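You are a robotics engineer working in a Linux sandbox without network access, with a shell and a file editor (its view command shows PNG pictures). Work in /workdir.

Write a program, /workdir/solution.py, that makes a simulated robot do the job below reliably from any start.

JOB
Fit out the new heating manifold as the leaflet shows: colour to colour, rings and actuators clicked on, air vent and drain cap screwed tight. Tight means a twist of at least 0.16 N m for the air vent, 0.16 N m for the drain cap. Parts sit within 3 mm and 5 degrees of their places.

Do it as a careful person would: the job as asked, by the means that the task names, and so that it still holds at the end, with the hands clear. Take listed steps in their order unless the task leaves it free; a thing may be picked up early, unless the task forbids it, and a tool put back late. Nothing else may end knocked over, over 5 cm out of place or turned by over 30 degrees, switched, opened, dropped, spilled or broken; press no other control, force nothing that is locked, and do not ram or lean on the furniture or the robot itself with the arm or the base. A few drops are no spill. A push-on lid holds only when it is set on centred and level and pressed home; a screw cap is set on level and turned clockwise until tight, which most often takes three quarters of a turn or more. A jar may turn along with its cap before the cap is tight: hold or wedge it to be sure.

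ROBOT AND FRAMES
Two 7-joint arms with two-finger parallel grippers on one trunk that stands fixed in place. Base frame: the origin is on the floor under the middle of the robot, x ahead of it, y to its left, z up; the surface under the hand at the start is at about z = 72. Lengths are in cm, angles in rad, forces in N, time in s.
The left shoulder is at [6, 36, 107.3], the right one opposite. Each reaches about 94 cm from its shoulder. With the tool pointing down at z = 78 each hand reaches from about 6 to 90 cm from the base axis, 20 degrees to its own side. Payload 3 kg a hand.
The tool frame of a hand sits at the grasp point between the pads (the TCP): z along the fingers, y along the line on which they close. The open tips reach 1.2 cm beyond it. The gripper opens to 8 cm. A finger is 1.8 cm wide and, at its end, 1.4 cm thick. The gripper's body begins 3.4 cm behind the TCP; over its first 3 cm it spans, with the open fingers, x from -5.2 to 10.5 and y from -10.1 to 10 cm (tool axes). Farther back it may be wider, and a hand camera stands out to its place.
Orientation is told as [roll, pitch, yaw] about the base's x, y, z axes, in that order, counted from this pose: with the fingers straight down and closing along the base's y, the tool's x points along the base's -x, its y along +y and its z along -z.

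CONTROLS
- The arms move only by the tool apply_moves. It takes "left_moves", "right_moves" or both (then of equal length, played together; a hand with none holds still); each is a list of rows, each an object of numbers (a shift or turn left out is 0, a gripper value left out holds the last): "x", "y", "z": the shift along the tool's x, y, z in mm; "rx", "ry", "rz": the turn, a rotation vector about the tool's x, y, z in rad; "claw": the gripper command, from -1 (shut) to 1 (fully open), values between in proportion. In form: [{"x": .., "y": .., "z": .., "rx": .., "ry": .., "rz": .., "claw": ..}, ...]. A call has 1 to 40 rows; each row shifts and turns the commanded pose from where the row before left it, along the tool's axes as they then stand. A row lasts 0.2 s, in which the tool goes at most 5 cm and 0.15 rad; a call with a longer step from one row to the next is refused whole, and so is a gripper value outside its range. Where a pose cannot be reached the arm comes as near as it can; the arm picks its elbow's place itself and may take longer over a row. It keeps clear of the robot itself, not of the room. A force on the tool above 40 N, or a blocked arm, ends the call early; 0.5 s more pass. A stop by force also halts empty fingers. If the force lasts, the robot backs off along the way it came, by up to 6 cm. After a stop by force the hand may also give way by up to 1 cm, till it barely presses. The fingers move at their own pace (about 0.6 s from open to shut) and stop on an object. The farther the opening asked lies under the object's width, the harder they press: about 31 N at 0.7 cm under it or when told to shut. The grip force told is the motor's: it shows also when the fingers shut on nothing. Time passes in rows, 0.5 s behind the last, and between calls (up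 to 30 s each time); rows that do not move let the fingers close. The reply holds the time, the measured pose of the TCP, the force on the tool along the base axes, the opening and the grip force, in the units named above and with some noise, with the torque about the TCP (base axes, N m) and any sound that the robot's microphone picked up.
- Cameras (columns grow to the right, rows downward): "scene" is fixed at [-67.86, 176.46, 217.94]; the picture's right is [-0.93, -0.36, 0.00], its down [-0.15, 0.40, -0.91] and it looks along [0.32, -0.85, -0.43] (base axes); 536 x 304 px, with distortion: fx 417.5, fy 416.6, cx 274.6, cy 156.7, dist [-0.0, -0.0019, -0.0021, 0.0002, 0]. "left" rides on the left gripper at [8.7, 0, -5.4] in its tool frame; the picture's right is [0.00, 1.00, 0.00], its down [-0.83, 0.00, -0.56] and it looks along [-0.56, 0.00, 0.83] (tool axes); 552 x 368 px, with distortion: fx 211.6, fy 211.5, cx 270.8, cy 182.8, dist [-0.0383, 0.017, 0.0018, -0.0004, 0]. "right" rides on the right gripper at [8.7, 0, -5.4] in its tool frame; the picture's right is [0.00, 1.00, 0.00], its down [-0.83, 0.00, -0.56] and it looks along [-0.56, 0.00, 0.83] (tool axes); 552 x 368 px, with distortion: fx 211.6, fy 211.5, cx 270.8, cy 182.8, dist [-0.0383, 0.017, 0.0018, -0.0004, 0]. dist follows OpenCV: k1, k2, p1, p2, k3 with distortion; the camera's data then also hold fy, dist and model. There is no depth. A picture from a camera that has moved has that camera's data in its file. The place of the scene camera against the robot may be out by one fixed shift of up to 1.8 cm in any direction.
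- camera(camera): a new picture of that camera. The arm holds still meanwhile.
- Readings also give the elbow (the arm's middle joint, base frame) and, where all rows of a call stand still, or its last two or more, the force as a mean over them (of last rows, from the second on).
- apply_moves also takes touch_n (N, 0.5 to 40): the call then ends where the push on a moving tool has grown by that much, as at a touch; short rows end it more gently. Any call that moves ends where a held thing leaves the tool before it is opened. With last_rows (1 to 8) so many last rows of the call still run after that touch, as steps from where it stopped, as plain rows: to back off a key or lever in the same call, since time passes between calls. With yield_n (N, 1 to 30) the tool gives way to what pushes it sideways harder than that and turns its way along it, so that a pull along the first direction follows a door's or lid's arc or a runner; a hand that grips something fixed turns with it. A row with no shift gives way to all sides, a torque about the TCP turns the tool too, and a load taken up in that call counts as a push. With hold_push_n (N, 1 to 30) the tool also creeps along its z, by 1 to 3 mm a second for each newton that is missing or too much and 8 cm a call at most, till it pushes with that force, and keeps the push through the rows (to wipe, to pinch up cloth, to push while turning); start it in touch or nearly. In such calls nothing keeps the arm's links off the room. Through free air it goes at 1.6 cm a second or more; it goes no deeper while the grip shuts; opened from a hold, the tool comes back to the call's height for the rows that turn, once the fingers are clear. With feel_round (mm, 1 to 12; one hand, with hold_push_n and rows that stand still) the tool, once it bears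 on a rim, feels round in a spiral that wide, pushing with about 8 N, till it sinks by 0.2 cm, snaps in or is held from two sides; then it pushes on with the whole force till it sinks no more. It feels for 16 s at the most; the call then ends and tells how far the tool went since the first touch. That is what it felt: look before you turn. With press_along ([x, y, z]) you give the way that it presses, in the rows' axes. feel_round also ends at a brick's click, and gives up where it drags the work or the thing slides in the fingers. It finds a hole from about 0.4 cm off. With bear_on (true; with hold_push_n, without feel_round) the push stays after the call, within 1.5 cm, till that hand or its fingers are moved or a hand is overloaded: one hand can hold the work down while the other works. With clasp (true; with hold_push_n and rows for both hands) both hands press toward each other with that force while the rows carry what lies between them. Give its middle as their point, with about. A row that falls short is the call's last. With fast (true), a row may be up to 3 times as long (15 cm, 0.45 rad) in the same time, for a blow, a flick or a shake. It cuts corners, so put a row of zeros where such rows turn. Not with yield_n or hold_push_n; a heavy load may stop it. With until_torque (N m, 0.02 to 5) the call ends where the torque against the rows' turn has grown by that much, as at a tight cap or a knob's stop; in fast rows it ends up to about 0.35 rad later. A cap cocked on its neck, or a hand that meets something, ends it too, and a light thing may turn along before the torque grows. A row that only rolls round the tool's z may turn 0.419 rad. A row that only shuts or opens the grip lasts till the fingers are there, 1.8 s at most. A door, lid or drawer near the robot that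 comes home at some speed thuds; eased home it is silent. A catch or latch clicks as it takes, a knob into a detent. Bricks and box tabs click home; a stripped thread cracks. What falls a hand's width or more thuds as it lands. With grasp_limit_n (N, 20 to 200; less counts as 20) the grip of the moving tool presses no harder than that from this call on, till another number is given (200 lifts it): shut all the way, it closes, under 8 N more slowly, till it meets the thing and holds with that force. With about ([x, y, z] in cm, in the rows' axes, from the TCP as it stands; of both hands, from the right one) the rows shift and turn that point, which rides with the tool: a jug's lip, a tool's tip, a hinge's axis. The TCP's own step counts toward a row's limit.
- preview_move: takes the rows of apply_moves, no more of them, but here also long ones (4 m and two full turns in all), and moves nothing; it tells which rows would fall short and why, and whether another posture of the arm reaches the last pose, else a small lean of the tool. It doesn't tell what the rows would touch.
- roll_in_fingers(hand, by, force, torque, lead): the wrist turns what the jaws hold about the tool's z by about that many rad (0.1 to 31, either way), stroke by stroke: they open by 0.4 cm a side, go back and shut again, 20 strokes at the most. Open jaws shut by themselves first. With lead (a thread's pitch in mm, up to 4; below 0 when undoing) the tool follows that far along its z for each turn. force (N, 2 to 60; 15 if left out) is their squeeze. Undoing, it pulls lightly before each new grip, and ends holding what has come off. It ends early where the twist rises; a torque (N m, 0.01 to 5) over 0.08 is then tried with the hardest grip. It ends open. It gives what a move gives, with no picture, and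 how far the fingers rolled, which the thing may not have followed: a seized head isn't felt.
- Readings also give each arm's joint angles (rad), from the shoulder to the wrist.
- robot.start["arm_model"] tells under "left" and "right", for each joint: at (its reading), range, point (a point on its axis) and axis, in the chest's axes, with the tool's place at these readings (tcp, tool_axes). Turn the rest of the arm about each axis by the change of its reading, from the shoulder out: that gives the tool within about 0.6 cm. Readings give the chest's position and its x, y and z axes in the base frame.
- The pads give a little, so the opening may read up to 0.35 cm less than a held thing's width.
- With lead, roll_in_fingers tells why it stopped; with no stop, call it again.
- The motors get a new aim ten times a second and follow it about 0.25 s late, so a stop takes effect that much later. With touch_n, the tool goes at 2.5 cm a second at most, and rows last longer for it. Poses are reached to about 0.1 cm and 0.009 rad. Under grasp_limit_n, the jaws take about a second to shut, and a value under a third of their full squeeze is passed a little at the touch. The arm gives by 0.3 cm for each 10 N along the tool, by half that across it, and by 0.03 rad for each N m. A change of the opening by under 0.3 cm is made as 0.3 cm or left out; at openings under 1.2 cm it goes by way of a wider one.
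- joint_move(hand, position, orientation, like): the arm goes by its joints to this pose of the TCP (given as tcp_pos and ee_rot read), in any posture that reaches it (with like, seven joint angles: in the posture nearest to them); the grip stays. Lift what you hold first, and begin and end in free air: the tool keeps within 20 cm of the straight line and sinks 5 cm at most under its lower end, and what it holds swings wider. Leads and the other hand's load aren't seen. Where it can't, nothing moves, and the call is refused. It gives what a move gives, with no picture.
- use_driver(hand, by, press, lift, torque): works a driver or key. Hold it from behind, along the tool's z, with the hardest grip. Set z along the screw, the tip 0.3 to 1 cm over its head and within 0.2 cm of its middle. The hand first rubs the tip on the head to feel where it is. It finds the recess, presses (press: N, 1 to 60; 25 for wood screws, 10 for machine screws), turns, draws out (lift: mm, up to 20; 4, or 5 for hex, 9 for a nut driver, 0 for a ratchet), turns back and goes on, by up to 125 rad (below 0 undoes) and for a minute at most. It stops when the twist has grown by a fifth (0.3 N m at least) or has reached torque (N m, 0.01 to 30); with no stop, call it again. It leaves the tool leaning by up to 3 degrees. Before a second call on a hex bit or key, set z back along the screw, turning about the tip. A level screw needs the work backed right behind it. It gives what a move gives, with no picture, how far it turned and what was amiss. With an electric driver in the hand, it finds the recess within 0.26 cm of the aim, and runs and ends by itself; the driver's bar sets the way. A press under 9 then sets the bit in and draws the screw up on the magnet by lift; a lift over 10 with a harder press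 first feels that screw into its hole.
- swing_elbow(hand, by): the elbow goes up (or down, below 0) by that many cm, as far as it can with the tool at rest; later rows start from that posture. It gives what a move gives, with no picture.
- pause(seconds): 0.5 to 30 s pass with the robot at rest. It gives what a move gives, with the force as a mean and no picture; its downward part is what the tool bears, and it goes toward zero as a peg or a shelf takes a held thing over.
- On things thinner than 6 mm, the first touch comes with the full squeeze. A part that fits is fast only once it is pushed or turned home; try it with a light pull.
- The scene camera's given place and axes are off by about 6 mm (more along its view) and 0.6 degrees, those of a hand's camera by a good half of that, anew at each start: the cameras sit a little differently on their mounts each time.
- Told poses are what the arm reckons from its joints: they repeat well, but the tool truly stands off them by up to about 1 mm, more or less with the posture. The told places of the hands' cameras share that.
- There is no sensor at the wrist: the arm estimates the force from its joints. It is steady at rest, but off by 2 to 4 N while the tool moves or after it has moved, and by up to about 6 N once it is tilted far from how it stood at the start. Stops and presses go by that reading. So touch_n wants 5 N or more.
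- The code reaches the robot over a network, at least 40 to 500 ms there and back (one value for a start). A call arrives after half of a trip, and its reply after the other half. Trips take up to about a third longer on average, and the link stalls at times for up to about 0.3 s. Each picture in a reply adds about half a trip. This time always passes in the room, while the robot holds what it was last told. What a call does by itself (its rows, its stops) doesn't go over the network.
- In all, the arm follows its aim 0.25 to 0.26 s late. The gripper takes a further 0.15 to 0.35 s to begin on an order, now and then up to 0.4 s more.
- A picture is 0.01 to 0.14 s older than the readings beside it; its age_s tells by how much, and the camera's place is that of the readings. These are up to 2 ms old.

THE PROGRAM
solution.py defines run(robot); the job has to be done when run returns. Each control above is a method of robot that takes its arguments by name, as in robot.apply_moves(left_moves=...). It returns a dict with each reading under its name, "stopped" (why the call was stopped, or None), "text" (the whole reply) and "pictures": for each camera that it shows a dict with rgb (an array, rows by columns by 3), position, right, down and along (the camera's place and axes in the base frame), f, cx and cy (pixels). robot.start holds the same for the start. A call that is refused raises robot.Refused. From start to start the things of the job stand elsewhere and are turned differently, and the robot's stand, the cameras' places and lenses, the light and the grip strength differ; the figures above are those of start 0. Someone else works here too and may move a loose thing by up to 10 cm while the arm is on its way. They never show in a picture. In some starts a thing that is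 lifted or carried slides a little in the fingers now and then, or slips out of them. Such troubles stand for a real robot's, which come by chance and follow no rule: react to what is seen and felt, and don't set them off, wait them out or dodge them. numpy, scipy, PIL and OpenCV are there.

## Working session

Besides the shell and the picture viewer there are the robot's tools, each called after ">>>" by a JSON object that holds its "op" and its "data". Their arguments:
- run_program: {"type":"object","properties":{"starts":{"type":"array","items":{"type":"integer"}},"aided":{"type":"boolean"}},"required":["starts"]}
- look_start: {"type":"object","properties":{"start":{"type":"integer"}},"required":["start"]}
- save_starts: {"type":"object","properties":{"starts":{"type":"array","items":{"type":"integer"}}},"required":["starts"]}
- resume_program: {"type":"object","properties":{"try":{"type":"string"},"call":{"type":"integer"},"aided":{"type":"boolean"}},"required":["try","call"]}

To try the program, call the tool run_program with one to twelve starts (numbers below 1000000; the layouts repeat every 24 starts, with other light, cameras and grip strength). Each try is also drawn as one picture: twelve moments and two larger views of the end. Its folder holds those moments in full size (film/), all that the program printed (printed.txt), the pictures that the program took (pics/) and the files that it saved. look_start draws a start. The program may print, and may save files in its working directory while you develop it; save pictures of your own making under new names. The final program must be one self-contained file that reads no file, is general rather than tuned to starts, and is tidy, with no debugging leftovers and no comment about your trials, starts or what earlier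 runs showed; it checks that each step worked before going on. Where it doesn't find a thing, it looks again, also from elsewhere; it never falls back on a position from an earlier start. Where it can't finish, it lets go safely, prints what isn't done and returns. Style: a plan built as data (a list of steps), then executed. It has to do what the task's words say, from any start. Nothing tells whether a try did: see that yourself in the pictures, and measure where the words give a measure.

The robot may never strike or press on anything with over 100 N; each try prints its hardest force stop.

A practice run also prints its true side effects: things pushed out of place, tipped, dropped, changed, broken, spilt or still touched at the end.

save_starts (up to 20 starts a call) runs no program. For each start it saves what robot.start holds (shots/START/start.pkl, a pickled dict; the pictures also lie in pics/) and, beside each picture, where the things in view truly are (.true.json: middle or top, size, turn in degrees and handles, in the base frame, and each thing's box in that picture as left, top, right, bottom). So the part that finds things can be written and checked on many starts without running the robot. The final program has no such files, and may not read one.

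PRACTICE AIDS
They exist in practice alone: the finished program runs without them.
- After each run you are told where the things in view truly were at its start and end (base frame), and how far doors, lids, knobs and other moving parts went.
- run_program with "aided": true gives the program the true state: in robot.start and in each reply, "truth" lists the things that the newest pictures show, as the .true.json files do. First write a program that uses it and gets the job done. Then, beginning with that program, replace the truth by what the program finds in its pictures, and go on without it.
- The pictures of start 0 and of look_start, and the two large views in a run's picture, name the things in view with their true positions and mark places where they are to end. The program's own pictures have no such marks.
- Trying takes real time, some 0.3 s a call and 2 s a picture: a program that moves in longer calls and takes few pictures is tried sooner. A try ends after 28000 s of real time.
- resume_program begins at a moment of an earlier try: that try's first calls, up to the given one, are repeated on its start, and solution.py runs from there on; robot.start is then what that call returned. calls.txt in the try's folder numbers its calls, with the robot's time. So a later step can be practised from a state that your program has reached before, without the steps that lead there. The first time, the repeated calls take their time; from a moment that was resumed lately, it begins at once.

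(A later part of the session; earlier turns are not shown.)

```bash
cd /workdir && cat src/g_fitter.py
```

```text
# ---------------------------------------------------------------- doing the job

@dataclass(frozen=True)
class Step:
    """Fit a part of this kind to the seat at (x, y) in the manifold's frame."""
    kind: Kind
    x: float
    y: float


PLAN = ([Step(CAP, RETURN, STUD), Step(VENT, SUPPLY, STUD)]
        + [Step(kind, bar, y) for kind, bar in ((METER, SUPPLY), (RING, SUPPLY), (INSERT, RETURN))
           for y, _ in CIRCUITS.values()]
        + [Step(ACTUATORS[name], RETURN, y) for name, (y, _) in CIRCUITS.items()]
        + [Step(RED_DIAL, SUPPLY, WELL), Step(BLUE_DIAL, RETURN, WELL)])

# Places (x, y, z, yaw, pitch) from which the left hand looks over the table; the right hand's are mirrored.
LOOKOUTS = [(66, 6, 92, 0, 0), (72, 14, 90, -0.9, -0.25), (72, 8, 90, 0.9, 0.2), (64, 30, 92, 0, 0),
            (80, 28, 92, 0, 0.15), (72, 40, 92, -1.3, 0.1), (74, 42, 92, 0.7, 0)]
MORE_LOOKOUTS = [(60, 42, 92, -0.5, 0), (58, 20, 90, -1.5, 0.3), (60, 0, 90, 0.3, 0.3), (72, 2, 92, -1.2, 0.1),
                 (76, 14, 92, -0.3, 0.15), (76, 22, 90, -2.4, 0.2), (81, 40, 92, -0.5, 0.1)]
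PARKING, ALOFT = (66, 48, 100, 0, 0), (62, 30, 104, 0, 0)
OVERHEAD = 92
FIRM_PUSH, FULL_PUSH, THREAD_PITCH, TIGHT_TWIST = 20, 28, 0.15, 0.18
TWIST_LIMITS = [0.6] * 11 + [0.4] * 4 + [0.3] * 4    # what ends each screwing stroke: less once the pads may be sliding
ATTEMPTS = 16        # carries and mishaps allowed for one step


def lookout(side, x, y, z, yaw, pitch):
    return pose((x, SIGNS[side] * y, z), turn(UP * SIGNS[side] * yaw) @ turn((0, pitch, 0)) @ DOWN)


def log(*items):  # DEV
    with open("log.txt", "a") as file:  # DEV
        print("  ", *[np.round(item, 2) + 0.0 if isinstance(item, (float, np.ndarray)) else item for item in items], file=file)  # DEV


class Fitter:
    """Carries out the steps with one arm at a time."""

    def __init__(self, robot):
        self.arms = {side: Arm(robot, side) for side in SIGNS}
        self.arm, self.world, self.refused = self.arms["left"], None, []
        self.held = self.hold = self.grips = None    # the part in the fingers, its pose in the tool frame, the grip

    def record(self, what, part, expected):  # DEV
        import pickle  # DEV
        picture = dict(self.arm.last, rgb=cv2.imencode(".jpg", self.arm.last["rgb"], [1, 97])[1])  # DEV
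        camera = self.arm.camera  # DEV
        with open("record.pkl", "ab") as file:  # DEV
            pickle.dump(dict(what=what, picture=picture, camera=(camera.mount, camera.fix, camera.wood), opening=self.arm.opening, tool=self.arm.tool, side=self.arm.side, kind=part.kind.name, expected=expected, manifold=self.world.manifold, others=[(p.kind.name, p.pose, p.fitted) for p in self.world.parts if p is not part]), file)  # DEV

    def record_survey(self, views):  # DEV
        import pickle  # DEV
        with open("surveys.pkl", "ab") as file:  # DEV
            pickle.dump(dict(views=[(dict(v.picture, rgb=cv2.imencode(".jpg", v.picture["rgb"], [1, 95])[1]), (v.camera.mount, v.camera.fix, v.camera.wood)) for v in views], calls=CALLS[0], manifold=self.world.manifold, parts=[(p.kind.name, p.pose, p.fitted) for p in self.world.parts]), file)  # DEV

    # -- getting about

    def go_overhead(self, goal):
        arm = self.arm
        risen = raised(arm.tool, max(OVERHEAD - arm.tool[2, 3], 0))
        if not arm.move(risen, risen, goal):
            raise Trouble("the arm was stopped on its way: " + arm.stopped)

    def park(self):
        """Take the arm out of the other one's way, and back into its usual posture."""
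        arm, goal = self.arm, lookout(self.arm.side, *PARKING)
        for attempt in range(3):
            if attempt or arm.is_twisted:
                log("twisted", arm.side, arm.tool[:3, 3], arm.joints)  # DEV
                arm.untwist(lookout(arm.side, *ALOFT))
                log("untwisted", arm.tool[:3, 3], arm.joints, arm.stopped)  # DEV
            self.go_overhead(goal)
            if arm.is_at(goal, 2) and not arm.is_twisted:
                return
        raise Trouble("the arm did not get out of the way")

    def use(self, side):
        """Make this the working arm, with the other one out of its way."""
        if side != self.arm.side:
            self.park()
            self.arm = self.arms[side]
        if self.arm.is_twisted:
            self.park()
        return self.arm

    def travel(self, goal, opening):
        """Rise, cross and come down to a safe height over the goal."""
        arm = self.arm
        if self.held:
            self.held.pose = arm.tool @ self.hold
        way = between(arm.side, arm.tool, goal, 2.5 if self.held else 3.5)
        levels, safe = Planner(self.world).levels(arm.side, way, {opening, arm.opening}, self.held)
        levels = np.maximum(levels, np.linspace(arm.tool[2, 3], safe, len(way)))
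        way, end = [raised(tool, level - tool[2, 3]) for tool, level in zip(way, levels)], raised(goal, safe - goal[2, 3])
        rows = arm.path(way[0], way[0], *way, way[-1], end)
        if not self.held:
            rows[len(arm.path(way[0]))].update(claw(opening))
        if not (arm.play(rows) and arm.is_at(end, 3) and arm.trim(end, 0.15)):
            log("short", end[:3, 3], arm.tool[:3, 3], arm.joints)  # DEV
            self.refused.append((arm.side, goal))
            raise Trouble("the arm did not get where it was sent " + arm.stopped)

    # -- looking

    def missing(self):
        kinds = [step.kind for step in PLAN]
        for part in self.world.parts:
            kinds.remove(part.kind)
        return kinds

    def scan(self, side, lookouts):
        pictures = []
        for place in lookouts:
            arm = self.use(side)
            self.go_overhead(lookout(side, *place))
            if arm.opening < 7.5:
                arm.open(8)
            pictures.append(arm.picture())
        if arm.camera.wood is None:
            arm.camera.wood = wood_tone(pictures[:3])
        return [View(picture, arm.camera, arm.opening) for picture in pictures]

    def survey(self, step):
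        """Look over the table with both hands, from more places if something is not found."""
        views = {side: [] for side in sorted(SIGNS, key=lambda side: (side == self.arm.side) != bool(self.world))}
        for lookouts in (LOOKOUTS, MORE_LOOKOUTS):
            for side in views:
                views[side] += self.scan(side, lookouts)
            everything = views["right"] + views["left"]
            rough = spot_manifold(everything)
            if rough is None:
                continue
            if not self.world:
                self.world = World(calibrate(calibrate(rough, views["left"]), views["right"]))
            elif not self.world.track_manifold(everything):
                self.world.move_manifold(rough)
                self.world.track_manifold(everything)
            self.world.review(everything)
            known = list(self.world.parts)  # DEV
            self.record_survey(everything)  # DEV
            if step.kind in self.missing():
                self.world.search_seat(step.kind, self.seat(step), everything)
            self.world.search(self.missing(), everything)
            log("survey", self.world.manifold[:3, 3], "missing", [kind.name for kind in self.missing()])  # DEV
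            [log("  new", part.kind.name, part.middle, np.degrees(part.tilt), np.array(part.score)) for part in self.world.parts if part not in known]  # DEV
            if not self.missing():
                return
        if not self.world:
            raise Trouble("the manifold is not to be seen")

    def watch_hold(self, view):
        """Measure how the part now sits in the fingers."""
        part = self.held
        part.pose = self.arm.tool @ self.hold
        expected = part.pose  # DEV
        self.record("hold", part, expected)  # DEV
        share = self.world.track(part, view, HELD)
        log("hold", share, "shift", part.middle - Part(part.kind, expected).middle, "tilt", part.pose[:2, 2] - expected[:2, 2], "q", self.arm.joints)  # DEV
        if share < -0.12:
            raise Trouble(f"the {part.kind.name} does not sit in the fingers as it should")
        self.hold = np.linalg.inv(self.arm.tool) @ part.pose

    # -- taking, setting down and dragging

    def hover(self, transfer):
        """Bring the hand over the part; False if the arm cannot make the carry, even from its usual posture."""
        arm = self.use(transfer.side)
        if not arm.reaches(transfer.pick, transfer.place):
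            log("unreached", arm.joints)  # DEV
            self.park()
            for goals in ([transfer.pick], [transfer.pick, transfer.place]):
                if not arm.reaches(*goals):
                    log("refused", len(goals), arm.joints)  # DEV
                    self.refused.append((arm.side, goals[-1]))
                    return False
        self.travel(transfer.pick, transfer.grips.opening)
        return True

    def close_in(self, transfer):
        """Measure the part under the hand; the tool pose at which to meet it, or None to plan anew."""
        arm, part = self.arm, transfer.part
        view, before = arm.look(), part.pose
        self.record("pick", part, before)  # DEV
        share = self.world.track(part, view, RESTING if part.at_rest else LEANING)
        log("pick", share, view.outline_match(part.solids, self.world.scene([part])), "shift", part.middle - Part(part.kind, before).middle, "tilt", part.pose[:, 2][:3] - before[:3, 2], "q", arm.joints)  # DEV
        if self.world.reconsider(part, [view]):
            return None
        if share < 0.08 or self.world.has_changed(view):
            raise Trouble(f"things have moved near the {part.kind.name}")
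        if view.is_reversed(part, self.world.scene([part])):
            part.pose = part.reversed
            return None
        pick = onto(before, part.pose) @ transfer.pick
        return pick if np.linalg.norm(pick[:3, 3] - transfer.pick[:3, 3]) < 0.4 else None

    def take(self, part, grips, pick):
        """Grip the part; if that fails it is forgotten, to be looked for afresh."""
        arm = self.arm
        if arm.ease_to(pick, tries=3) and arm.trim(pick):
            arm.open(0)
            log("grip", arm.opening, "of", grips.width, "off", arm.tool[:3, 3] - pick[:3, 3], "F", arm.force)  # DEV
            if -0.35 < arm.opening - grips.width < 0.45:
                self.held, self.hold, self.grips = part, np.linalg.inv(grips.tools[0]), grips
                return
            arm.open(grips.opening)
        log("no grip", arm.tool[:3, 3] - pick[:3, 3], arm.stopped)  # DEV
        self.refused.append((arm.side, pick))
        self.world.parts.remove(part)
        raise Trouble(f"the fingers did not close on the {part.kind.name}")

    def is_caught(self):
        """Lift the held part gently; True if something holds it back."""
        arm, start = self.arm, self.arm.tool
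        return not any(arm.ease_to(raised(start, 1), 0.2, 6) for _ in range(2)) and arm.tool[2, 3] < start[2, 3] + 0.3

    def let_go(self):
        self.held.pose = self.arm.tool @ self.hold
        self.held = None
        self.arm.open(self.grips.opening)

    def set_down(self, transfer):
        arm, part = self.arm, self.held
        self.travel(transfer.place, arm.opening)
        self.watch_hold(arm.look())
        place = onto(part.pose, transfer.target) @ arm.tool
        arm.trim(raised(place, arm.tool[2, 3] - place[2, 3]), 0.15)
        arm.ease_to(raised(place, 0.8))
        arm.ease_to(raised(place, -0.05), 0.15, 5, tries=3)
        log("down", arm.tool[:3, 3] - place[:3, 3], arm.stopped[-30:], "F", arm.force)  # DEV
        if arm.tool[2, 3] > place[2, 3] + 0.6:
            self.refused.append((arm.side, transfer.place))
            raise Trouble(f"something is in the way of setting the {part.kind.name} down")
        self.let_go()
        self.world.settle(part)

    def drag(self, transfer, pick):
        """Press the shut fingers lightly on the part and slide it along."""
        arm = self.arm
        if not arm.ease_to(raised(pick, 0.6), tries=3):
            self.refused.append((arm.side, pick))
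            raise Trouble(f"something is in the way of sliding the {transfer.part.kind.name}")
        arm.ease_to(raised(pick, -0.7), 0.15, 5)
        log("drag from", arm.tool[:3, 3] - pick[:3, 3], arm.force)  # DEV
        goal = transfer.place @ np.linalg.inv(transfer.pick) @ arm.tool
        arm.play(rows_along([arm.tool] * 4 + list(between(arm.side, arm.tool, goal, 0.3))),
                 hold_push_n=6, press_along=arm.downward)
        log("drag to", arm.tool[:3, 3] - goal[:3, 3], arm.force, arm.stopped)  # DEV
        transfer.part.pose = transfer.target

    def free_hand(self, carries=2):
        """After a trouble: set down what is still in the fingers, where there is room or else right here."""
        arm, part = self.arm, self.held
        if part and abs(arm.opening - self.grips.width) < 0.5 and "left the tool" not in arm.stopped:
            planner = Planner(self.world, self.refused)
            grips = replace(self.grips, tools=np.linalg.inv(self.hold)[None])
            transfers = [transfer for rest in RESTS
                         for transfer in sorted(planner.set_down(arm.side, part, grips, arm.tool[None], rest), key=cheapest)]
            try:
                if transfers and carries > 0 and not self.is_caught():
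                    self.set_down(transfers[0])
                else:
                    arm.ease_to(raised(arm.tool, BOARD_TOP - arm.tool[2, 3]), 0.3, 6, tries=3)
            except Trouble as trouble:
                print(f"{part.kind.name}: {trouble}")
                self.free_hand(carries - 1)
        if self.held:
            self.let_go()

    # -- fitting

    def seat(self, step):
        return pose(within(self.world.manifold, np.array([step.x, step.y, step.kind.seat])))

    def aim(self, step, transfer):
        """Hold the part just over its seat, as the camera sees both."""
        arm, part = self.arm, self.held
        home = onto(transfer.place @ self.hold, self.seat(step)) @ transfer.place
        self.travel(home, arm.opening)
        rim = Planner(self.world).rim(part, self.seat(step))
        for _ in range(3):
            if not arm.ease_to(raised(home, rim + 1.2), tries=3):
                raise Trouble("something stands over its seat")
            view = arm.look()
            self.watch_hold(view)
            if not self.world.track_manifold([view]):
                raise Trouble("the manifold has moved")
            guess, home = home, self.home(step)
            if abs(home - guess).max() < 0.3:
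                break
        arm.trim(raised(home, rim + 0.4), 0.04)

    def home(self, step):
        """The tool pose that has the held part home on its seat."""
        return onto(self.arm.tool @ self.hold, self.seat(step)) @ self.arm.tool

    def enter(self, step, feel):
        """Lower the part till it bears; False if it stays on a rim, even after feeling round if that is asked."""
        arm, kind, home = self.arm, step.kind, self.home(step)
        for touch in (6, 9):
            arm.ease_to(raised(arm.tool, home[2, 3] - arm.tool[2, 3] - 0.1), 0.2, touch)
            log("touch", kind.seat + arm.tool[2, 3] - home[2, 3], arm.tool[:2, 3] - home[:2, 3], "F", arm.force, arm.heard)  # DEV
            if arm.tool[2, 3] - home[2, 3] < kind.mouth - kind.seat:
                return True
        if feel:
            arm.play([{}] * 8, hold_push_n=8, feel_round=4, press_along=arm.downward)
            log("felt", kind.seat + arm.tool[2, 3] - home[2, 3], arm.tool[:2, 3] - home[:2, 3], arm.stopped)  # DEV
        return arm.tool[2, 3] - home[2, 3] < kind.mouth - kind.seat

    def press(self, done):
        """Push straight down in small steps, giving way sideways, till it snaps, is done or bears the full push.

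        Takes the load off again, and tells how high the tool stood and how hard it pushed."""
        arm = self.arm
        start, calm, sent = arm.tool[:3, 3], arm.force, np.zeros(3)
        inward, load = unit((shoulder(arm.side) - start) * (1, 1, 0)), np.zeros(3)
        for _ in range(24):
            if "snap" in arm.heard or load[2] > FULL_PUSH or done(arm.tool[2, 3], load[2]):
                break
            push = (0.25 if load[2] < FIRM_PUSH else 0.15) * (0.15 * inward - UP) + 0.008 * load * (1, 1, 0)
            if not arm.shift(push):
                return arm.tool[2, 3], np.inf
            sent, load = sent + push, arm.force - calm
        height = arm.tool[2, 3]
        log("press", height - start[2], "load", load, "sent", sent, arm.heard)  # DEV
        arm.shift(0.9 * (arm.tool[:3, 3] - start - sent))
        return height, load[2]

    def press_held(self, step):
        """Push the held part home; True if it clicked or came to a firm stop just there."""
        home, clicks = self.home(step)[2, 3], step.kind.fastening == "click"
        height, load = self.press(lambda height, load: height < home + 0.1 and load > FIRM_PUSH and not clicks)
        log("pressed", height - home, load)  # DEV
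        return "snap" in self.arm.heard if clicks else load > FIRM_PUSH and abs(height - home) < 0.2

    def press_top(self, transfer):
        """Push a started part home with the fingertips; True if it clicked or bore the full push just there."""
        home = transfer.place[2, 3] - HOVER
        self.arm.ease_to(raised(transfer.pick, 0.3))
        self.arm.ease_to(raised(transfer.place, -HOVER), 0.2, 6)
        height, load = self.press(lambda height, load: height < home - 0.5)
        log("pushed", height - home, load, self.arm.tool[:2, 3] - transfer.place[:2, 3])  # DEV
        return "snap" in self.arm.heard or load > FULL_PUSH and abs(height - home) < 0.35

    def screw(self, step):
        """Turn the part clockwise, stroke by stroke; True once it has stood a firm twist in three strokes out of four."""
        arm, start, firm = self.arm, self.arm.tool, []
        pivot, angle = (start @ self.hold)[:3, 3], STROKE * 2 * np.pi / len(SPINS)
        sink, height = THREAD_PITCH * angle / (2 * np.pi), pivot[2] - self.seat(step)[2, 3]
        for stroke, limit in enumerate(TWIST_LIMITS):
            drop = min(0.1 + stroke * sink, height + 0.1)
            arc = [raised(nudged(start, np.r_[0, 0, 0, -UP * angle * share], pivot), -drop - sink * share)
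                   for share in np.linspace(0, 1, 17)]
            if stroke:
                back = [tool for tool in arc if (turn_vector(tool[:3, :3] @ arm.tool[:3, :3].T) @ UP) > 0.02]
                arm.play(rows_along([arm.tool] + back[::-1]))
                arm.trim(arc[0], 0.04)
                arm.open(0)
            arm.play(rows_along([arm.tool] + arc[1:]), until_torque=limit)
            halted, torque = "torque grew" in arm.stopped, arm.torque[2]
            force = arm.force  # DEV
            arm.open(self.grips.opening)
            firm.append(halted or torque - arm.torque[2] > TIGHT_TWIST)
            log("stroke", stroke, arm.tool[2, 3] - start[2, 3], "T", torque, "open", arm.torque[2], "twist", torque - arm.torque[2], "F", force, arm.force, halted, arm.heard)  # DEV
            if sum(firm[-4:]) == 3:
                return True
        return False

    def fit(self, step, transfer):
        """Fasten the held part on its seat and let go of it; True if it felt fast."""
        inside = self.held.stands_on(self.seat(step))
        for feel in (False, False, True):
            if not inside:
                self.aim(step, transfer)
                inside = self.enter(step, feel) or self.is_caught()
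        if not inside:
            raise Trouble("it found no way into its seat")
        fast = self.screw(step) if step.kind.fastening == "screw" else self.press_held(step)
        self.let_go()
        return fast

    def stands_proud(self, part, step):
        """Draw the hand back and see how far the part stands over its seat."""
        arm = self.arm
        self.travel(arm.tool, arm.opening)
        view = arm.look()
        if not self.world.track_manifold([view]):
            raise Trouble("the manifold has moved")
        part.pose, part.at_rest = self.seat(step), False
        self.record("seated", part, part.pose)  # DEV
        share = self.world.track(part, view, SEATED)
        log("seated", share, "proud", part.pose[2, 3] - self.seat(step)[2, 3])  # DEV
        if share < -0.02:
            raise Trouble("it is not to be seen on its seat")
        return part.pose[2, 3] - self.seat(step)[2, 3]

    def advance(self, step):
        """Make one carry toward the step; True once the step is done."""
        seat = self.seat(step)
        parts = [part for part in self.world.parts if part.kind is step.kind and not part.fitted]
        parts = [part for part in parts if self.world.on_manifold(part.middle)] or parts
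        transfer = Planner(self.world, self.refused).next_transfer(parts, seat)
        if not transfer:
            self.refused.clear()
            raise Trouble(f"no {step.kind.name} can be taken")
        log(">>", transfer.part.kind.name, transfer.side, transfer.part.middle, transfer.way, transfer.target[:3, 3], transfer.cost, "lean", np.degrees(np.arccos(-transfer.pick[2, 2] * 0.99999)), np.degrees(np.arccos(-transfer.place[2, 2] * 0.99999)), "calls", CALLS[0])  # DEV
        if not self.hover(transfer):
            return False
        part, arm = transfer.part, self.arm
        pick = transfer.pick if part.stands_on(seat) else self.close_in(transfer)
        if pick is None:
            return False
        arm.trim(raised(pick, arm.tool[2, 3] - pick[2, 3]))
        arm.heard = ""
        if transfer.way == "drag":
            self.drag(transfer, pick)
            self.survey(step)
            return False
        if transfer.way == "push":
            fast, leeway = self.press_top(transfer), 0.35
        else:
            self.take(part, transfer.grips, pick)
            if transfer.way == "set down":
                self.set_down(transfer)
                return False
            fast, leeway = self.fit(step, transfer), 0.22 if step.kind.crown else 0.35
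        if self.stands_proud(part, step) < leeway and fast:
            part.pose, part.fitted = self.seat(step), True
        return part.fitted

    def carry_out(self, step):
        """Work at the step till it is done, looking afresh after each trouble; False if it is no use."""
        stale, troubles = not self.world, []
        for _ in range(ATTEMPTS):
            try:
                if stale:
                    self.free_hand()
                    self.survey(step)
                stale = False
                if self.advance(step):
                    return True
            except (Trouble, self.arm.robot.Refused) as trouble:
                print(f"{step.kind.name}: {trouble}")
                log("!!", step.kind.name, str(trouble), self.arm.tool[:3, 3], "calls", CALLS[0])  # DEV
                stale = True
                troubles.append(str(trouble))
                if troubles.count(troubles[-1]) > 4:
                    break
        return False


CALLS = [0]  # DEV
def run(robot):
    class Counter:  # DEV
        def __getattr__(self, name, robot=robot):  # DEV
            CALLS[0] += name in ("apply_moves", "camera", "preview_move", "joint_move")  # DEV
            return getattr(robot, name)  # DEV
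    robot = Counter()  # DEV
    fitter = Fitter(robot)
    left = list(PLAN)
    while left and fitter.carry_out(left[0]):
        left.pop(0)
    if left:
        print("Not done:", ", ".join(step.kind.name for step in left))
    try:
        fitter.free_hand()
        fitter.park()
    except (Trouble, robot.Refused) as trouble:
        print("The arm is not parked:", trouble)
```

```bash
cd /workdir && cat src/a_solids.py src/b_models.py
```

```text
import math
from contextlib import suppress
from dataclasses import dataclass, field, replace
from functools import lru_cache
from itertools import product

import cv2
import numpy as np
from scipy import ndimage
from scipy.spatial.transform import Rotation

# ---------------------------------------------------------------- solids

WOOD, TABLE, BRASS, PALE, BLACK, RED, YELLOW, GREEN, BLUE, ANY = range(10)
SOLID = np.dtype([("at", float, 3), ("axes", float, (3, 3)), ("half", float, 3),
                  ("round", bool), ("colour", int)])
UP = np.array([0.0, 0.0, 1.0])


def first(items):
    return items[0]


def unit(v):
    return v / np.linalg.norm(v, axis=-1, keepdims=True)


def turn(vector):
    return Rotation.from_rotvec(vector).as_matrix()


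def turn_vector(matrix):
    return Rotation.from_matrix(matrix).as_rotvec()


def pose(at=(0, 0, 0), axes=np.eye(3)):
    matrix = np.eye(4)
    matrix[:3, :3], matrix[:3, 3] = axes, at
    return matrix


def within(frame, points):
    """Points given in a frame's axes, in the base frame."""
    return points @ frame[:3, :3].T + frame[:3, 3]


def raised(where, by):
    return pose(UP * by) @ where


def nudged(where, step, pivot):
    """A pose shifted and turned about the pivot by the six numbers of a step."""
    return pose(pivot + step[:3], turn(step[3:])) @ pose(-pivot) @ where


def onto(source, target):
    """The smallest motion that lays one part pose's foot and axis on another's."""
    cross = np.cross(source[:3, 2], target[:3, 2])
    angle = math.atan2(np.linalg.norm(cross), source[:3, 2] @ target[:3, 2])
    return pose(target[:3, 3], turn(cross / np.sinc(angle / np.pi))) @ pose(-source[:3, 3])


def box(x, y, z, colour):
    """A box between the (low, high) bounds on each axis."""
    low, high = np.transpose([x, y, z])
    return np.array([((low + high) / 2, np.eye(3), abs(high - low) / 2, False, colour)], SOLID)


def stack(*drums, at=(0, 0, 0)):
    """Upright cylinders (radius, bottom, top, colour) on one axis."""
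    return np.array([(np.add(at, (0, 0, (low + high) / 2)), np.eye(3),
                      (radius, radius, (high - low) / 2), True, colour)
                     for radius, low, high, colour in drums], SOLID)


def join(groups):
    return np.concatenate([np.zeros(0, SOLID), *groups])


def placed(solids, where):
    moved = solids.copy()
    moved["at"], moved["axes"] = within(where, solids["at"]), where[:3, :3] @ solids["axes"]
    return moved


def cast(solids, eye, rays):
    """Distance to the first solid along each unit ray, and its index (-1 for none)."""
    distance, index = np.full(len(rays), np.inf), np.full(len(rays), -1)
    if not len(solids) or not len(rays):
        return distance, index
    offset = solids["at"] - eye
    clear = (offset ** 2).sum(1) - (solids["half"] ** 2).sum(1)
    ray, k = np.nonzero(rays @ offset.T > np.where(clear > 0, np.sqrt(abs(clear)), -np.inf))
    axes, half, is_round = solids["axes"][k], solids["half"][k], solids["round"][k]
    o = -np.einsum("ni,nij->nj", offset, solids["axes"])[k]
    d = np.einsum("ni,nij->nj", rays[ray], axes) + 1e-12
    enter, leave = -o / d - half / abs(d), -o / d + half / abs(d)
    a, b = d[:, 0] ** 2 + d[:, 1] ** 2, o[:, 0] * d[:, 0] + o[:, 1] * d[:, 1]
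    square = b * b - a * (o[:, 0] ** 2 + o[:, 1] ** 2 - half[:, 0] ** 2)
    root = np.sign(square) * np.sqrt(abs(square))
    near = np.maximum(enter[:, 2], np.where(is_round, (-b - root) / a, np.maximum(enter[:, 0], enter[:, 1])))
    far = np.minimum(leave[:, 2], np.where(is_round, (-b + root) / a, np.minimum(leave[:, 0], leave[:, 1])))
    hits = np.flatnonzero((near < far) & (near > 0))
    hits = hits[np.argsort(-near[hits])]
    distance[ray[hits]], index[ray[hits]] = near[hits], k[hits]
    return distance, index


def gap(solids, points):
    """Signed distance from each point to the nearest solid."""
    nearest = np.full(points.shape[:-1], np.inf)
    for solid in solids:
        local = abs((points - solid["at"]) @ solid["axes"])
        if solid["round"]:
            local[..., 0], local[..., 1] = np.hypot(local[..., 0], local[..., 1]), -np.inf
        out = local - solid["half"]
        outside = np.sqrt((np.maximum(out, 0) ** 2).sum(-1))
        nearest = np.minimum(nearest, outside + np.minimum(out.max(-1), 0))
    return nearest


def skin(solids, spacing):
    """Points all over the solids' surfaces."""
    points = []
    for solid in solids:
        grid = np.meshgrid(*[np.linspace(-1, 1, int(2 * half / spacing) + 2) for half in solid["half"]])
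        grid = np.stack(grid, -1).reshape(-1, 3)
        grid = grid[abs(grid).max(1) == 1]
        if solid["round"]:
            grid[:, :2] /= np.maximum(1, np.hypot(grid[:, :1], grid[:, 1:2]))
        points.append(grid * solid["half"] @ solid["axes"].T + solid["at"])
    return np.concatenate(points)


def edges(solids, eye, spacing):
    """Points on the solids' rims, corners and silhouettes, with tangent and solid index."""
    points, tangents, owners = [], [], []
    for k, solid in enumerate(solids):
        half, lines, local = solid["half"], [], []
        if solid["round"]:
            angle = np.linspace(0, 2 * np.pi, max(8, int(6.3 * half[0] / spacing)), endpoint=False)
            cos, sin, zero = np.cos(angle), np.sin(angle), 0 * angle
            for end in (-1, 1):
                local.append((np.c_[cos, sin, zero + end], np.c_[-sin, cos, zero]))
            x, y, _ = (eye - solid["at"]) @ solid["axes"]
            if math.hypot(x, y) > half[0]:
                sides = math.atan2(y, x) + np.array([-1, 1]) * math.acos(half[0] / math.hypot(x, y))
                lines = [((math.cos(side), math.sin(side), 0), 2) for side in sides]
        else:
            lines = [(np.roll((0, i, j), axis), axis) for axis in range(3) for i in (-1, 1) for j in (-1, 1)]
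        for middle, axis in lines:
            count = int(min(2 * half[axis] / spacing, 60))
            along = np.tile(np.eye(3)[axis], (count, 1))
            local.append((middle + along * ((2 * np.arange(count)[:, None] + 1) / max(count, 1) - 1), along))
        for at, along in local:
            points.append(at * half @ solid["axes"].T + solid["at"])
            tangents.append(along @ solid["axes"].T)
            owners.append(np.full(len(at), k))
    return np.concatenate(points), np.concatenate(tangents), np.concatenate(owners)


# ---------------------------------------------------------------- the kit and the hand

BOARD_TOP, BOARD_THICKNESS = 72.9, 0.9
CIRCUITS = {"red": (7.5, RED), "yellow": (2.5, YELLOW), "green": (-2.5, GREEN), "blue": (-7.5, BLUE)}
SUPPLY, RETURN, WELL, STUD = 4.0, -4.0, 13.5, -13.5


def manifold_solids():
    """The bare manifold; its frame lies on the board under its middle, x from return to supply."""
    groups = [box((-2.3, 2.3), (-9.6, 9.6), (3.3, 3.6), PALE)]
    for x, colour in ((RETURN, BLUE), (SUPPLY, RED)):
        groups += [box((x - 1.68, x + 1.68), (-15.55, 15.5), (1.0, 4.4), PALE),
                   box((-7.75, 7.75), np.sign(x) * np.array([9.75, 11.75]), (0, 0.85), PALE),
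                   stack((1.33, 4.4, 5.0, colour), (0.94, 5.0, 6.0, BRASS), at=(x, WELL, 0)),
                   stack((1.29, 4.4, 4.95, BRASS), (0.52, 4.95, 5.9, BRASS), at=(x, STUD, 0)),
                   placed(stack((1.45, 15.5, 16.2, BRASS), (1.3, 16.2, 17.2, colour)),
                          pose((x, 0, 2.7), turn((-np.pi / 2, 0, 0))))]
        groups += [placed(stack((1.05, 5.68, 6.2, BRASS), (0.8, 6.2, 7.1, BRASS)),
                          pose((0, y, 2.7), turn((0, np.sign(x) * np.pi / 2, 0))))
                   for y, _ in CIRCUITS.values()]
    for y, colour in CIRCUITS.values():
        groups += [box((-1.08, 1.08), (y - 2.0, y + 2.0), (3.6, 3.62), colour),
                   stack((1.49, 4.4, 6.0, BRASS), at=(SUPPLY, y, 0)),
                   stack((1.8, 4.4, 4.95, colour), (1.8, 4.95, 5.05, BRASS), (1.45, 5.05, 6.0, BRASS),
                         at=(RETURN, y, 0))]
    return join(groups)


MANIFOLD = manifold_solids()
BOARD = box((-18.15, 10.15), (-39.45, 40.35), (-BOARD_THICKNESS, 0), WOOD)
TABLE_TOP = box((-23.5, 50), (-59, 60), (-4, -BOARD_THICKNESS), TABLE)
LEAFLET = join([placed(box((0, 0.4), (-20.5, 21.5), (0, 32.7), PALE), pose((11.5, 0, -0.9), turn((0, 0.62, 0)))),
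                box((11.7, 30.7), (-20.5, 21.5), (-0.9, -0.7), PALE)])
HOLDERS = join([stack((1.25, 0, 0.6, WOOD), at=(x, y, 0)) for x in (-14.2, -7.4, -0.6, 6.2) for y in (-22.5, 23.5)]
               + [stack((0.8, 0, 1.2, WOOD), at=(x, 37.1, 0)) for x in (-7.4, -0.6)])
BENCH = join([BOARD, TABLE_TOP, LEAFLET, HOLDERS])


@dataclass(eq=False)
class Kind:
    """A sort of part. Heights count from its foot; seat and mouth from the board."""
    name: str
    shape: np.ndarray
    marks: dict          # colour -> height of the patch by which the part is spotted
    side_rests: tuple    # tilts in which it can lie
    grips: tuple         # heights at which it may be gripped
    width: float         # width between the fingers
    fastening: str       # push, click or screw
    mouth: float         # height of its foot under which it is surely past its seat's rims
    seat: float          # height of its foot when it is home
    crown: tuple = None  # height of the face on which fingertips can push it, and their opening for that
    bore: tuple = None   # if its ends differ by a bore alone: radii that lie inside and outside that bore

    @property
    def height(self):
        return (self.shape["at"][:, 2] + self.shape["half"][:, 2]).max()

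    @property
    def radius(self):
        return self.shape["half"][:, 0].max()

    @property
    def girth(self):
        """The largest radius near the heights at which it is gripped."""
        near = abs(self.shape["at"][:, 2] - self.grips[0]) < self.shape["half"][:, 2] + 0.5
        return self.shape["half"][near, 0].max()

    @property
    def waist(self):
        """The heights between which it has about that radius."""
        shares = self.shape["half"][:, 0] / self.girth
        drums = self.shape[(shares > 0.94) & (shares <= 1)]
        return (drums["at"][:, 2] - drums["half"][:, 2]).min(), (drums["at"][:, 2] + drums["half"][:, 2]).max()


def actuator(name):
    colour = CIRCUITS[name][1]
    shape = stack((1.88, 0, 2.7, PALE), (1.88, 2.7, 4.7, colour), (1.65, 4.7, 5.0, colour), (0.75, 5.0, 5.2, PALE))
    return Kind(name + " actuator", shape, {colour: 3.9}, (90,), (4.1, 3.2), 3.7, "click", 5.8, 5.1, (5.2, 0))


def thermometer(name, colour):
    shape = stack((0.4, 0, 1.6, PALE), (1.8, 1.6, 2.78, colour), (1.5, 2.78, 2.8, PALE))
    return Kind(name + " thermometer", shape,
                {colour: 2.2, PALE: 2.7}, (49, 90), (2.25,), 3.5, "push", 5.72, 4.4, (2.8, 0))


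CAP = Kind("drain cap", stack((1.37, 0, 1.8, BLACK)),
           {BLACK: 0.9}, (90,), (1.1,), 2.68, "screw", 5.72, 5.05, bore=(0.3, 1.1))
VENT = Kind("air vent", stack((1.09, 0, 1.4, BRASS), (1.45, 1.4, 3.55, BRASS), (1.53, 3.55, 4.48, BRASS),
                              (0.49, 4.48, 5.27, BLACK)),
            {BRASS: 2.6}, (90,), (3.4, 2.7), 3.0, "screw", 5.72, 5.05)
METER = Kind("flow meter", stack((0.58, 0, 0.15, BRASS), (0.68, 0.15, 0.55, BRASS), (0.69, 0.55, 0.82, BLACK),
                                 (0.68, 0.82, 1.66, BRASS), (1.01, 1.66, 2.4, BLACK), (0.65, 2.4, 4.36, PALE),
                                 (0.65, 4.36, 4.61, RED), (0.65, 4.61, 5.7, PALE)),
             {PALE: 4.0, BLACK: 2.0}, (78, 97), (4.6, 3.8), 1.2, "push", 5.72, 4.4, (5.7, 0))
RING = Kind("locking ring", stack((1.45, 0, 1.6, RED)),
            {RED: 0.8}, (90,), (1.0,), 2.8, "click", 7.6, 6.0, (1.6, 1.9), (0.88, 1.27))
INSERT = Kind("valve insert", stack((0.66, 0, 0.2, BRASS), (0.78, 0.2, 0.55, BRASS), (0.79, 0.55, 0.82, BLACK),
                                    (0.78, 0.82, 1.6, BRASS), (1.08, 1.6, 2.6, BRASS), (0.18, 2.6, 3.1, PALE)),
              {BRASS: 1.9}, (154, 80), (2.2, 2.5), 1.95, "push", 5.72, 4.4, (2.6, 0.9))
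ACTUATORS = {name: actuator(name) for name in CIRCUITS}
RED_DIAL, BLUE_DIAL = thermometer("red", RED), thermometer("blue", BLUE)


@dataclass(eq=False)
class Part:
    kind: Kind
    pose: np.ndarray     # foot and axes in the base frame
    fitted: bool = False
    at_rest: bool = False    # in one of its kind's resting poses on level ground

    @property
    def solids(self):
        return placed(self.kind.shape, self.pose)

    @property
    def middle(self):
        return self.pose[:3, 3] + self.pose[:3, 2] * self.kind.height / 2

    @property
    def tilt(self):
        return math.acos(np.clip(self.pose[2, 2], -1, 1))

    @property
    def reversed(self):
        """Its pose when turned end for end in its place."""
        return self.pose @ pose(UP * self.kind.height, np.diag([1.0, -1.0, -1.0]))

    def stands_on(self, seat):
        x, y, z = self.pose[:3, 3] - seat[:3, 3]
        return math.hypot(x, y) < 0.3 and -0.5 < z < 1.5 and self.tilt < 0.12


def hand_solids(opening):
    """Gripper, camera and wrist in the tool frame."""
    groups = [box((-2.0, 2.0), (-10.2, 10.2), (-7.5, -3.4), ANY), box((-3.2, 3.2), (-10.2, 10.2), (-11, -7.5), ANY),
              box((-5.2, -2.0), (-1.8, 1.8), (-8.5, -4.6), ANY), box((3.2, 9.0), (-1.4, 1.4), (-9.5, -7.5), ANY),
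              placed(box((-1.4, 1.4), (-1.4, 1.4), (-2.9, -0.1), ANY), pose((8.7, 0, -5.4), turn((0, -0.59, 0)))),
              stack((4.8, -25, -11, ANY))]
    for side in (-1, 1):
        finger = join([box((-0.9, 0.9), (0, side * 1.4), (-0.8, 1.2), ANY),
                       box((-1.0, 1.0), (side * 0.8, side * 2.6), (-3.4, -2.2), ANY),
                       placed(box((-0.9, 0.9), (0, side * 1.05), (-2.5, 0), ANY),
                              pose((0, side * 0.5, -0.6), turn((side * 0.53, 0, 0))))])
        groups.append(placed(finger, pose((0, side * opening / 2, 0))))
    return join(groups)
```

```bash
cd /workdir && cat src/c_vision.py
```

```text
# ---------------------------------------------------------------- seeing

# Mean and spread of (warmth, tint, brightness) of each material, counted from the board's wood.
PALETTE = np.array([
    [(0.00, 0.00, -0.10), (0.045, 0.030, 0.30)],
    [(-0.22, -0.24, -0.40), (0.035, 0.030, 0.25)],
    [(0.47, -0.05, -0.20), (0.200, 0.055, 0.42)],
    [(-0.27, -0.07, 0.00), (0.070, 0.045, 0.33)],
    [(-0.20, -0.03, -1.15), (0.130, 0.065, 0.25)],
    [(-0.14, 0.78, -0.10), (0.160, 0.250, 0.38)],
    [(0.90, -0.38, 0.10), (0.280, 0.110, 0.30)],
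    [(0.15, -0.80, -0.35), (0.170, 0.250, 0.38)],
    [(-0.80, -0.20, -0.30), (0.160, 0.130, 0.36)]], np.float32)


def tones(rgb):
    """Warmth, tint and brightness of each pixel; a camera's colour cast only shifts them."""
    log = np.log(rgb + 10)
    warmth = log[..., 1] - log[..., 2]
    return np.stack([warmth, log[..., 0] - log[..., 1] - 0.35 * warmth, log.max(-1)], -1)


def densities(tone):
    """How well each material explains each tone; the last column stands for anything else."""
    mean, spread = PALETTE[:, 0], PALETTE[:, 1]
    misfit = 1 + (tone ** 2 @ (spread ** -2).T - 2 * tone @ (mean / spread ** 2).T + ((mean / spread) ** 2).sum(1)) / 5
    return np.concatenate([1 / (np.square(misfit * misfit) * spread.prod(1)), np.ones_like(tone[..., :1])], -1)


def wood_tone(pictures):
    """The tone of the board's wood in one camera: the shift that suits the palette best."""
    tone = np.concatenate([tones(picture["rgb"][4::9, 4::9].astype(np.float32)).reshape(-1, 3)
                           for picture in pictures])
    best, step = np.median(tone, 0), np.array([0.08, 0.06, 0.2])
    moves = np.stack(np.meshgrid(*[np.arange(-2, 3)] * 2, np.arange(-1, 2)), -1).reshape(-1, 3)
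    for _ in range(4):
        best = max(best + moves * step, key=lambda shift: np.log(densities(tone - shift).sum(-1)).sum())
        step /= 2
    return best.astype(np.float32)


@dataclass
class Camera:
    mount: np.ndarray                                      # told pose in the tool frame
    fix: np.ndarray = field(default_factory=pose)          # true pose in the told one
    wood: np.ndarray = None


def camera_pose(picture):
    return pose(picture["position"], np.transpose([picture["right"], picture["down"], picture["along"]]))


class View:
    """One picture of a hand camera, with the odds of each material at each pixel."""

    def __init__(self, picture, camera, opening):
        self.camera, self.told = camera, camera_pose(picture)
        self.picture = picture  # DEV
        self.tool = self.told @ np.linalg.inv(camera.mount)
        self.hand = placed(hand_solids(opening), self.tool)
        self.focal, self.centre = np.array([picture["f"], picture["fy"]]), np.array([picture["cx"], picture["cy"]])
        self.distortion = picture["dist"]
        self.rgb = cv2.GaussianBlur(picture["rgb"].astype(np.float32), (0, 0), 0.6)
        tone = tones(self.rgb) - camera.wood
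        density = densities(tone)
        odds = density / density.sum(-1, keepdims=True)
        odds[..., BLACK] += odds[..., PALE] * np.clip(-3 * (tone[..., 2] + 0.2), 0, 0.8)    # black with a sheen
        odds[..., ANY] = 0
        self.odds = odds.astype(np.float16)

    @property
    def pose(self):
        return self.told @ self.camera.fix

    @property
    def eye(self):
        return self.pose[:3, 3]

    def project(self, points):
        """Pixel of each point, and whether it lies in the picture."""
        local = (points - self.eye) @ self.pose[:3, :3]
        x, y = np.moveaxis(local[..., :2] / np.maximum(local[..., 2:], 0.01), -1, 0)
        k1, k2, p1, p2 = self.distortion[:4]
        r2 = x * x + y * y
        radial = 1 + k1 * r2 + k2 * r2 * r2
        pixel = np.stack([x * radial + 2 * p1 * x * y + p2 * (r2 + 2 * x * x),
                          y * radial + 2 * p2 * x * y + p1 * (r2 + 2 * y * y)], -1) * self.focal + self.centre
        size = np.array(self.rgb.shape[1::-1])
        return pixel, (local[..., 2] > 1) & (r2 < 3) & ((pixel > 2) & (pixel < size - 3)).all(-1)

    def shows(self, point, scene):
        ahead = point - self.eye
        return self.project(point)[1] and (cast(join([scene, self.hand]), self.eye, unit(ahead)[None])[0][0]
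                                           > np.linalg.norm(ahead) - 1.5)

    def odds_at(self, pixel, colour=slice(None)):
        column, row = np.moveaxis(np.clip(np.rint(pixel), 0, np.array(self.rgb.shape[1::-1]) - 1).astype(int), -1, 0)
        return self.odds[row, column, colour].astype(np.float32)

    def evidence(self, part, scene):
        """Area (cm2) that the part explains better than the scene alone does, and its area in view.

        Its colours spilling past its outline count against it."""
        ahead = part.middle - self.eye
        across = unit(np.cross(ahead, self.pose[:3, 0]))
        steps = np.linspace(-1, 1, 26) * (math.hypot(part.kind.radius, part.kind.height / 2) + 0.5)
        grid = (ahead + steps[:, None, None] * across + steps[:, None] * unit(np.cross(ahead, across))).reshape(-1, 3)
        rays, solids, scene = unit(grid), part.solids, join([scene, self.hand])
        distance, index = cast(solids, self.eye, rays)
        pixel, inside = self.project(self.eye + grid)
        keep = inside & cv2.dilate((index >= 0).reshape(26, 26).astype(np.uint8), np.ones((5, 5))).ravel().astype(bool)
        behind, other = cast(scene, self.eye, rays[keep])
        odds, index, row = self.odds_at(pixel[keep]), index[keep], np.arange(keep.sum())
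        before = odds[row, scene["colour"][other]]
        known = (other >= 0) & (scene["colour"][other] != ANY)
        seen = (other >= 0) & (index >= 0) & (distance[keep] < behind + 0.2)
        gain = odds[row, solids["colour"][index]] - before
        spill = np.maximum(odds[:, list(part.kind.marks)].max(1) - before, 0)[known & (index < 0)]
        return np.array([gain[seen].sum() - 0.5 * spill.sum(), seen.sum()]) * (steps[1] - steps[0]) ** 2

    def is_reversed(self, part, scene):
        """Whether the end that faces the camera shows a bore where the part has none, or none where it has one."""
        facing = unit(self.eye - part.middle) @ part.pose[:3, 2]
        if not part.kind.bore or abs(facing) < 0.55:
            return False
        angles = np.linspace(0, 2 * np.pi, 24, endpoint=False)
        circle = np.c_[np.cos(angles), np.sin(angles)] @ part.pose[:3, :2].T
        end = part.pose[:3, 3] + (facing > 0) * part.kind.height * part.pose[:3, 2]
        circles, scene = [end + radius * circle for radius in part.kind.bore], join([scene, self.hand])
        scene["half"] += 0.1
        clear = np.all([cast(scene, self.eye, unit(points - self.eye))[0] > np.linalg.norm(points - self.eye, axis=1)
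                        for points in circles], 0)
        inner, outer = (ndimage.map_coordinates(self.rgb.sum(-1), self.project(points[clear])[0].T[::-1], order=1) + 1
                        for points in circles)
        log("bore", facing, clear.sum(), np.median(abs(np.log(inner / outer))) if clear.any() else 0)  # DEV
        return clear.sum() > 5 and (np.median(abs(np.log(inner / outer))) > 0.2) == (facing > 0)

    def outline_match(self, solids, scene):
        """The share of the solids' visible edges that the picture shows in their places."""
        found = self.edge_offsets(solids, scene, 3)
        return found[:, 7] @ np.exp(-0.5 * (found[:, 6] / 1.2) ** 2) / max(len(found), 1)

    def edge_offsets(self, solids, scene, reach):
        """Where the solids' visible colour edges lie in the picture, within reach pixels of the model's.

        Returns rows of (point, pixels per cm of its motion, offset in pixels, weight, outward sign)."""
        eye, everything = self.eye, join([solids, scene, self.hand])
        nearest = np.linalg.norm(solids["at"] - eye, axis=1).min()
        points, tangents, owners = edges(solids, eye, 2.5 * nearest / self.focal[0])
        rays = unit(points - eye)
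        sides = unit(np.cross(rays, tangents))
        plus, minus = (cast(everything, eye, unit(rays + sign * sides / self.focal[0]))[1] for sign in (1, -1))
        colour = np.append(everything["colour"], ANY)
        pixel, inside = self.project(points)
        keep = (inside & ((plus == owners) | (minus == owners)) & (colour[plus] != colour[minus])
                & (np.maximum(plus, minus) < len(solids) + len(scene)))
        if not keep.any():
            return np.zeros((0, 9))
        points, sides, pixel, plus, minus, owners = (a[keep] for a in (points, sides, pixel, plus, minus, owners))
        normal = unit(self.project(points + 0.01 * tangents[keep])[0] - pixel)[:, ::-1] * (1, -1)
        scale = ((self.project(points + 0.01 * sides)[0] - pixel) * normal).sum(1) / 0.01
        steps = np.arange(-reach - 2.5, reach + 2.6, 0.5)
        line = (pixel[:, None] + steps[:, None] * (normal * np.sign(scale)[:, None])[:, None]).astype(np.float32)
        lean = self.odds_at(line, colour[plus][:, None]) - self.odds_at(line, colour[minus][:, None])
        contrast = np.clip((lean[:, 8:] + lean[:, 6:-2] - lean[:, 2:-6] - lean[:, :-8]) / 2, 0, 1)
        shade = cv2.remap(self.rgb, line[..., 0], line[..., 1], cv2.INTER_CUBIC)
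        slope = np.linalg.norm(shade[:, 5:-3] - shade[:, 3:-5], axis=2)
        steps, row = steps[4:-4], np.arange(len(points))
        best = np.argmax((contrast * slope * np.exp(-0.5 * (steps / reach) ** 2))[:, 1:-1], 1) + 1
        before, peak, after = (slope[row, best + i] for i in (-1, 0, 1))
        offset = steps[best] + np.clip(0.25 * (after - before) / np.maximum(2 * peak - before - after, 1e-3), -0.5, 0.5)
        return np.c_[points, sides * abs(scale)[:, None], offset, contrast[row, best], np.where(minus == owners, 1, -1)]


def motion_rows(found, pivot):
    """Change of each edge offset with a shift and a turn about the pivot."""
    return np.c_[found[:, 3:6], np.cross(found[:, :3] - pivot, found[:, 3:6])]


def robust_step(rows, found, spread, drift, reach):
    """The step that best explains the edge offsets, held to a prior that lies drift behind."""
    rows, offset = np.c_[rows, found[:, 8]], found[:, 6]
    prior, drift = np.append(spread, 0.4) ** -2.0, np.append(drift, 0)
    step = np.zeros(rows.shape[1])
    for width in (reach, reach / 2, reach / 4):
        weight = 0.5 * found[:, 7] / (1 + ((offset - rows @ step) / width) ** 2) / max(1, width) ** 2
        step = np.linalg.solve(rows.T * weight @ rows + np.diag(prior), rows.T @ (weight * offset) - prior * drift)
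    return step[:-1]


def align(shape, where, views, scene, spread, reaches):
    """Move a shape onto its edges in the views; spread tells how freely it shifts and turns."""
    middle, drift = shape["at"].mean(0), np.zeros(6)
    for reach in reaches:
        pivot = within(where, middle)
        found = np.concatenate([view.edge_offsets(placed(shape, where), scene, reach) for view in views])
        step = robust_step(motion_rows(found, pivot), found, spread, drift, reach)
        where, drift = nudged(where, step, pivot), drift + step
    return where


def spot_manifold(views):
    """The manifold's rough pose from its row of four coloured labels, or None."""
    x, y = np.arange(50, 105, 0.4), np.arange(-45, 45, 0.4)
    grid = np.stack(np.meshgrid(x, y, BOARD_TOP + 3.6, indexing="ij"), -1)[:, :, 0]
    odds = sum(view.odds_at(pixel) * inside[..., None] for view in views for pixel, inside in [view.project(grid)])
    odds = ndimage.uniform_filter(odds / len(views), (4, 8, 1))
    best = (0, None)
    for yaw in np.arange(-1.5, 1.5, 0.03):
        score = np.prod([ndimage.shift(odds[..., colour], np.array([math.sin(yaw), -math.cos(yaw)]) * along / 0.4,
                                       order=1) for along, colour in CIRCUITS.values()], 0)
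        i, j = np.unravel_index(np.argmax(score), score.shape)
        if score[i, j] > max(best[0], 1e-4):
            best = score[i, j], pose((x[i], y[j], BOARD_TOP), turn(UP * yaw))
    return best[1]


def calibrate(manifold, views):
    """Refine the manifold's pose together with the true mounting of the views' camera."""
    camera, drift = views[0].camera, np.zeros(12)
    spread = np.array([1, 1, 0.01, 2e-4, 2e-4, 0.1] + [0.4] * 3 + [0.006] * 3)
    for reach in (7, 6, 4, 3, 2, 2):
        solids, rest = placed(MANIFOLD, manifold), placed(BENCH, manifold)
        found = [view.edge_offsets(solids, rest, reach) for view in views]
        rows = [np.c_[motion_rows(f, manifold[:3, 3]), -motion_rows(f, view.eye) @ np.kron(np.eye(2), view.pose[:3, :3])]
                for f, view in zip(found, views)]
        step = robust_step(np.concatenate(rows), np.concatenate(found), spread, drift, reach)
        manifold, drift = nudged(manifold, step[:6], manifold[:3, 3]), drift + step
        camera.fix = camera.fix @ pose(step[6:9], turn(step[9:]))
    return manifold
```

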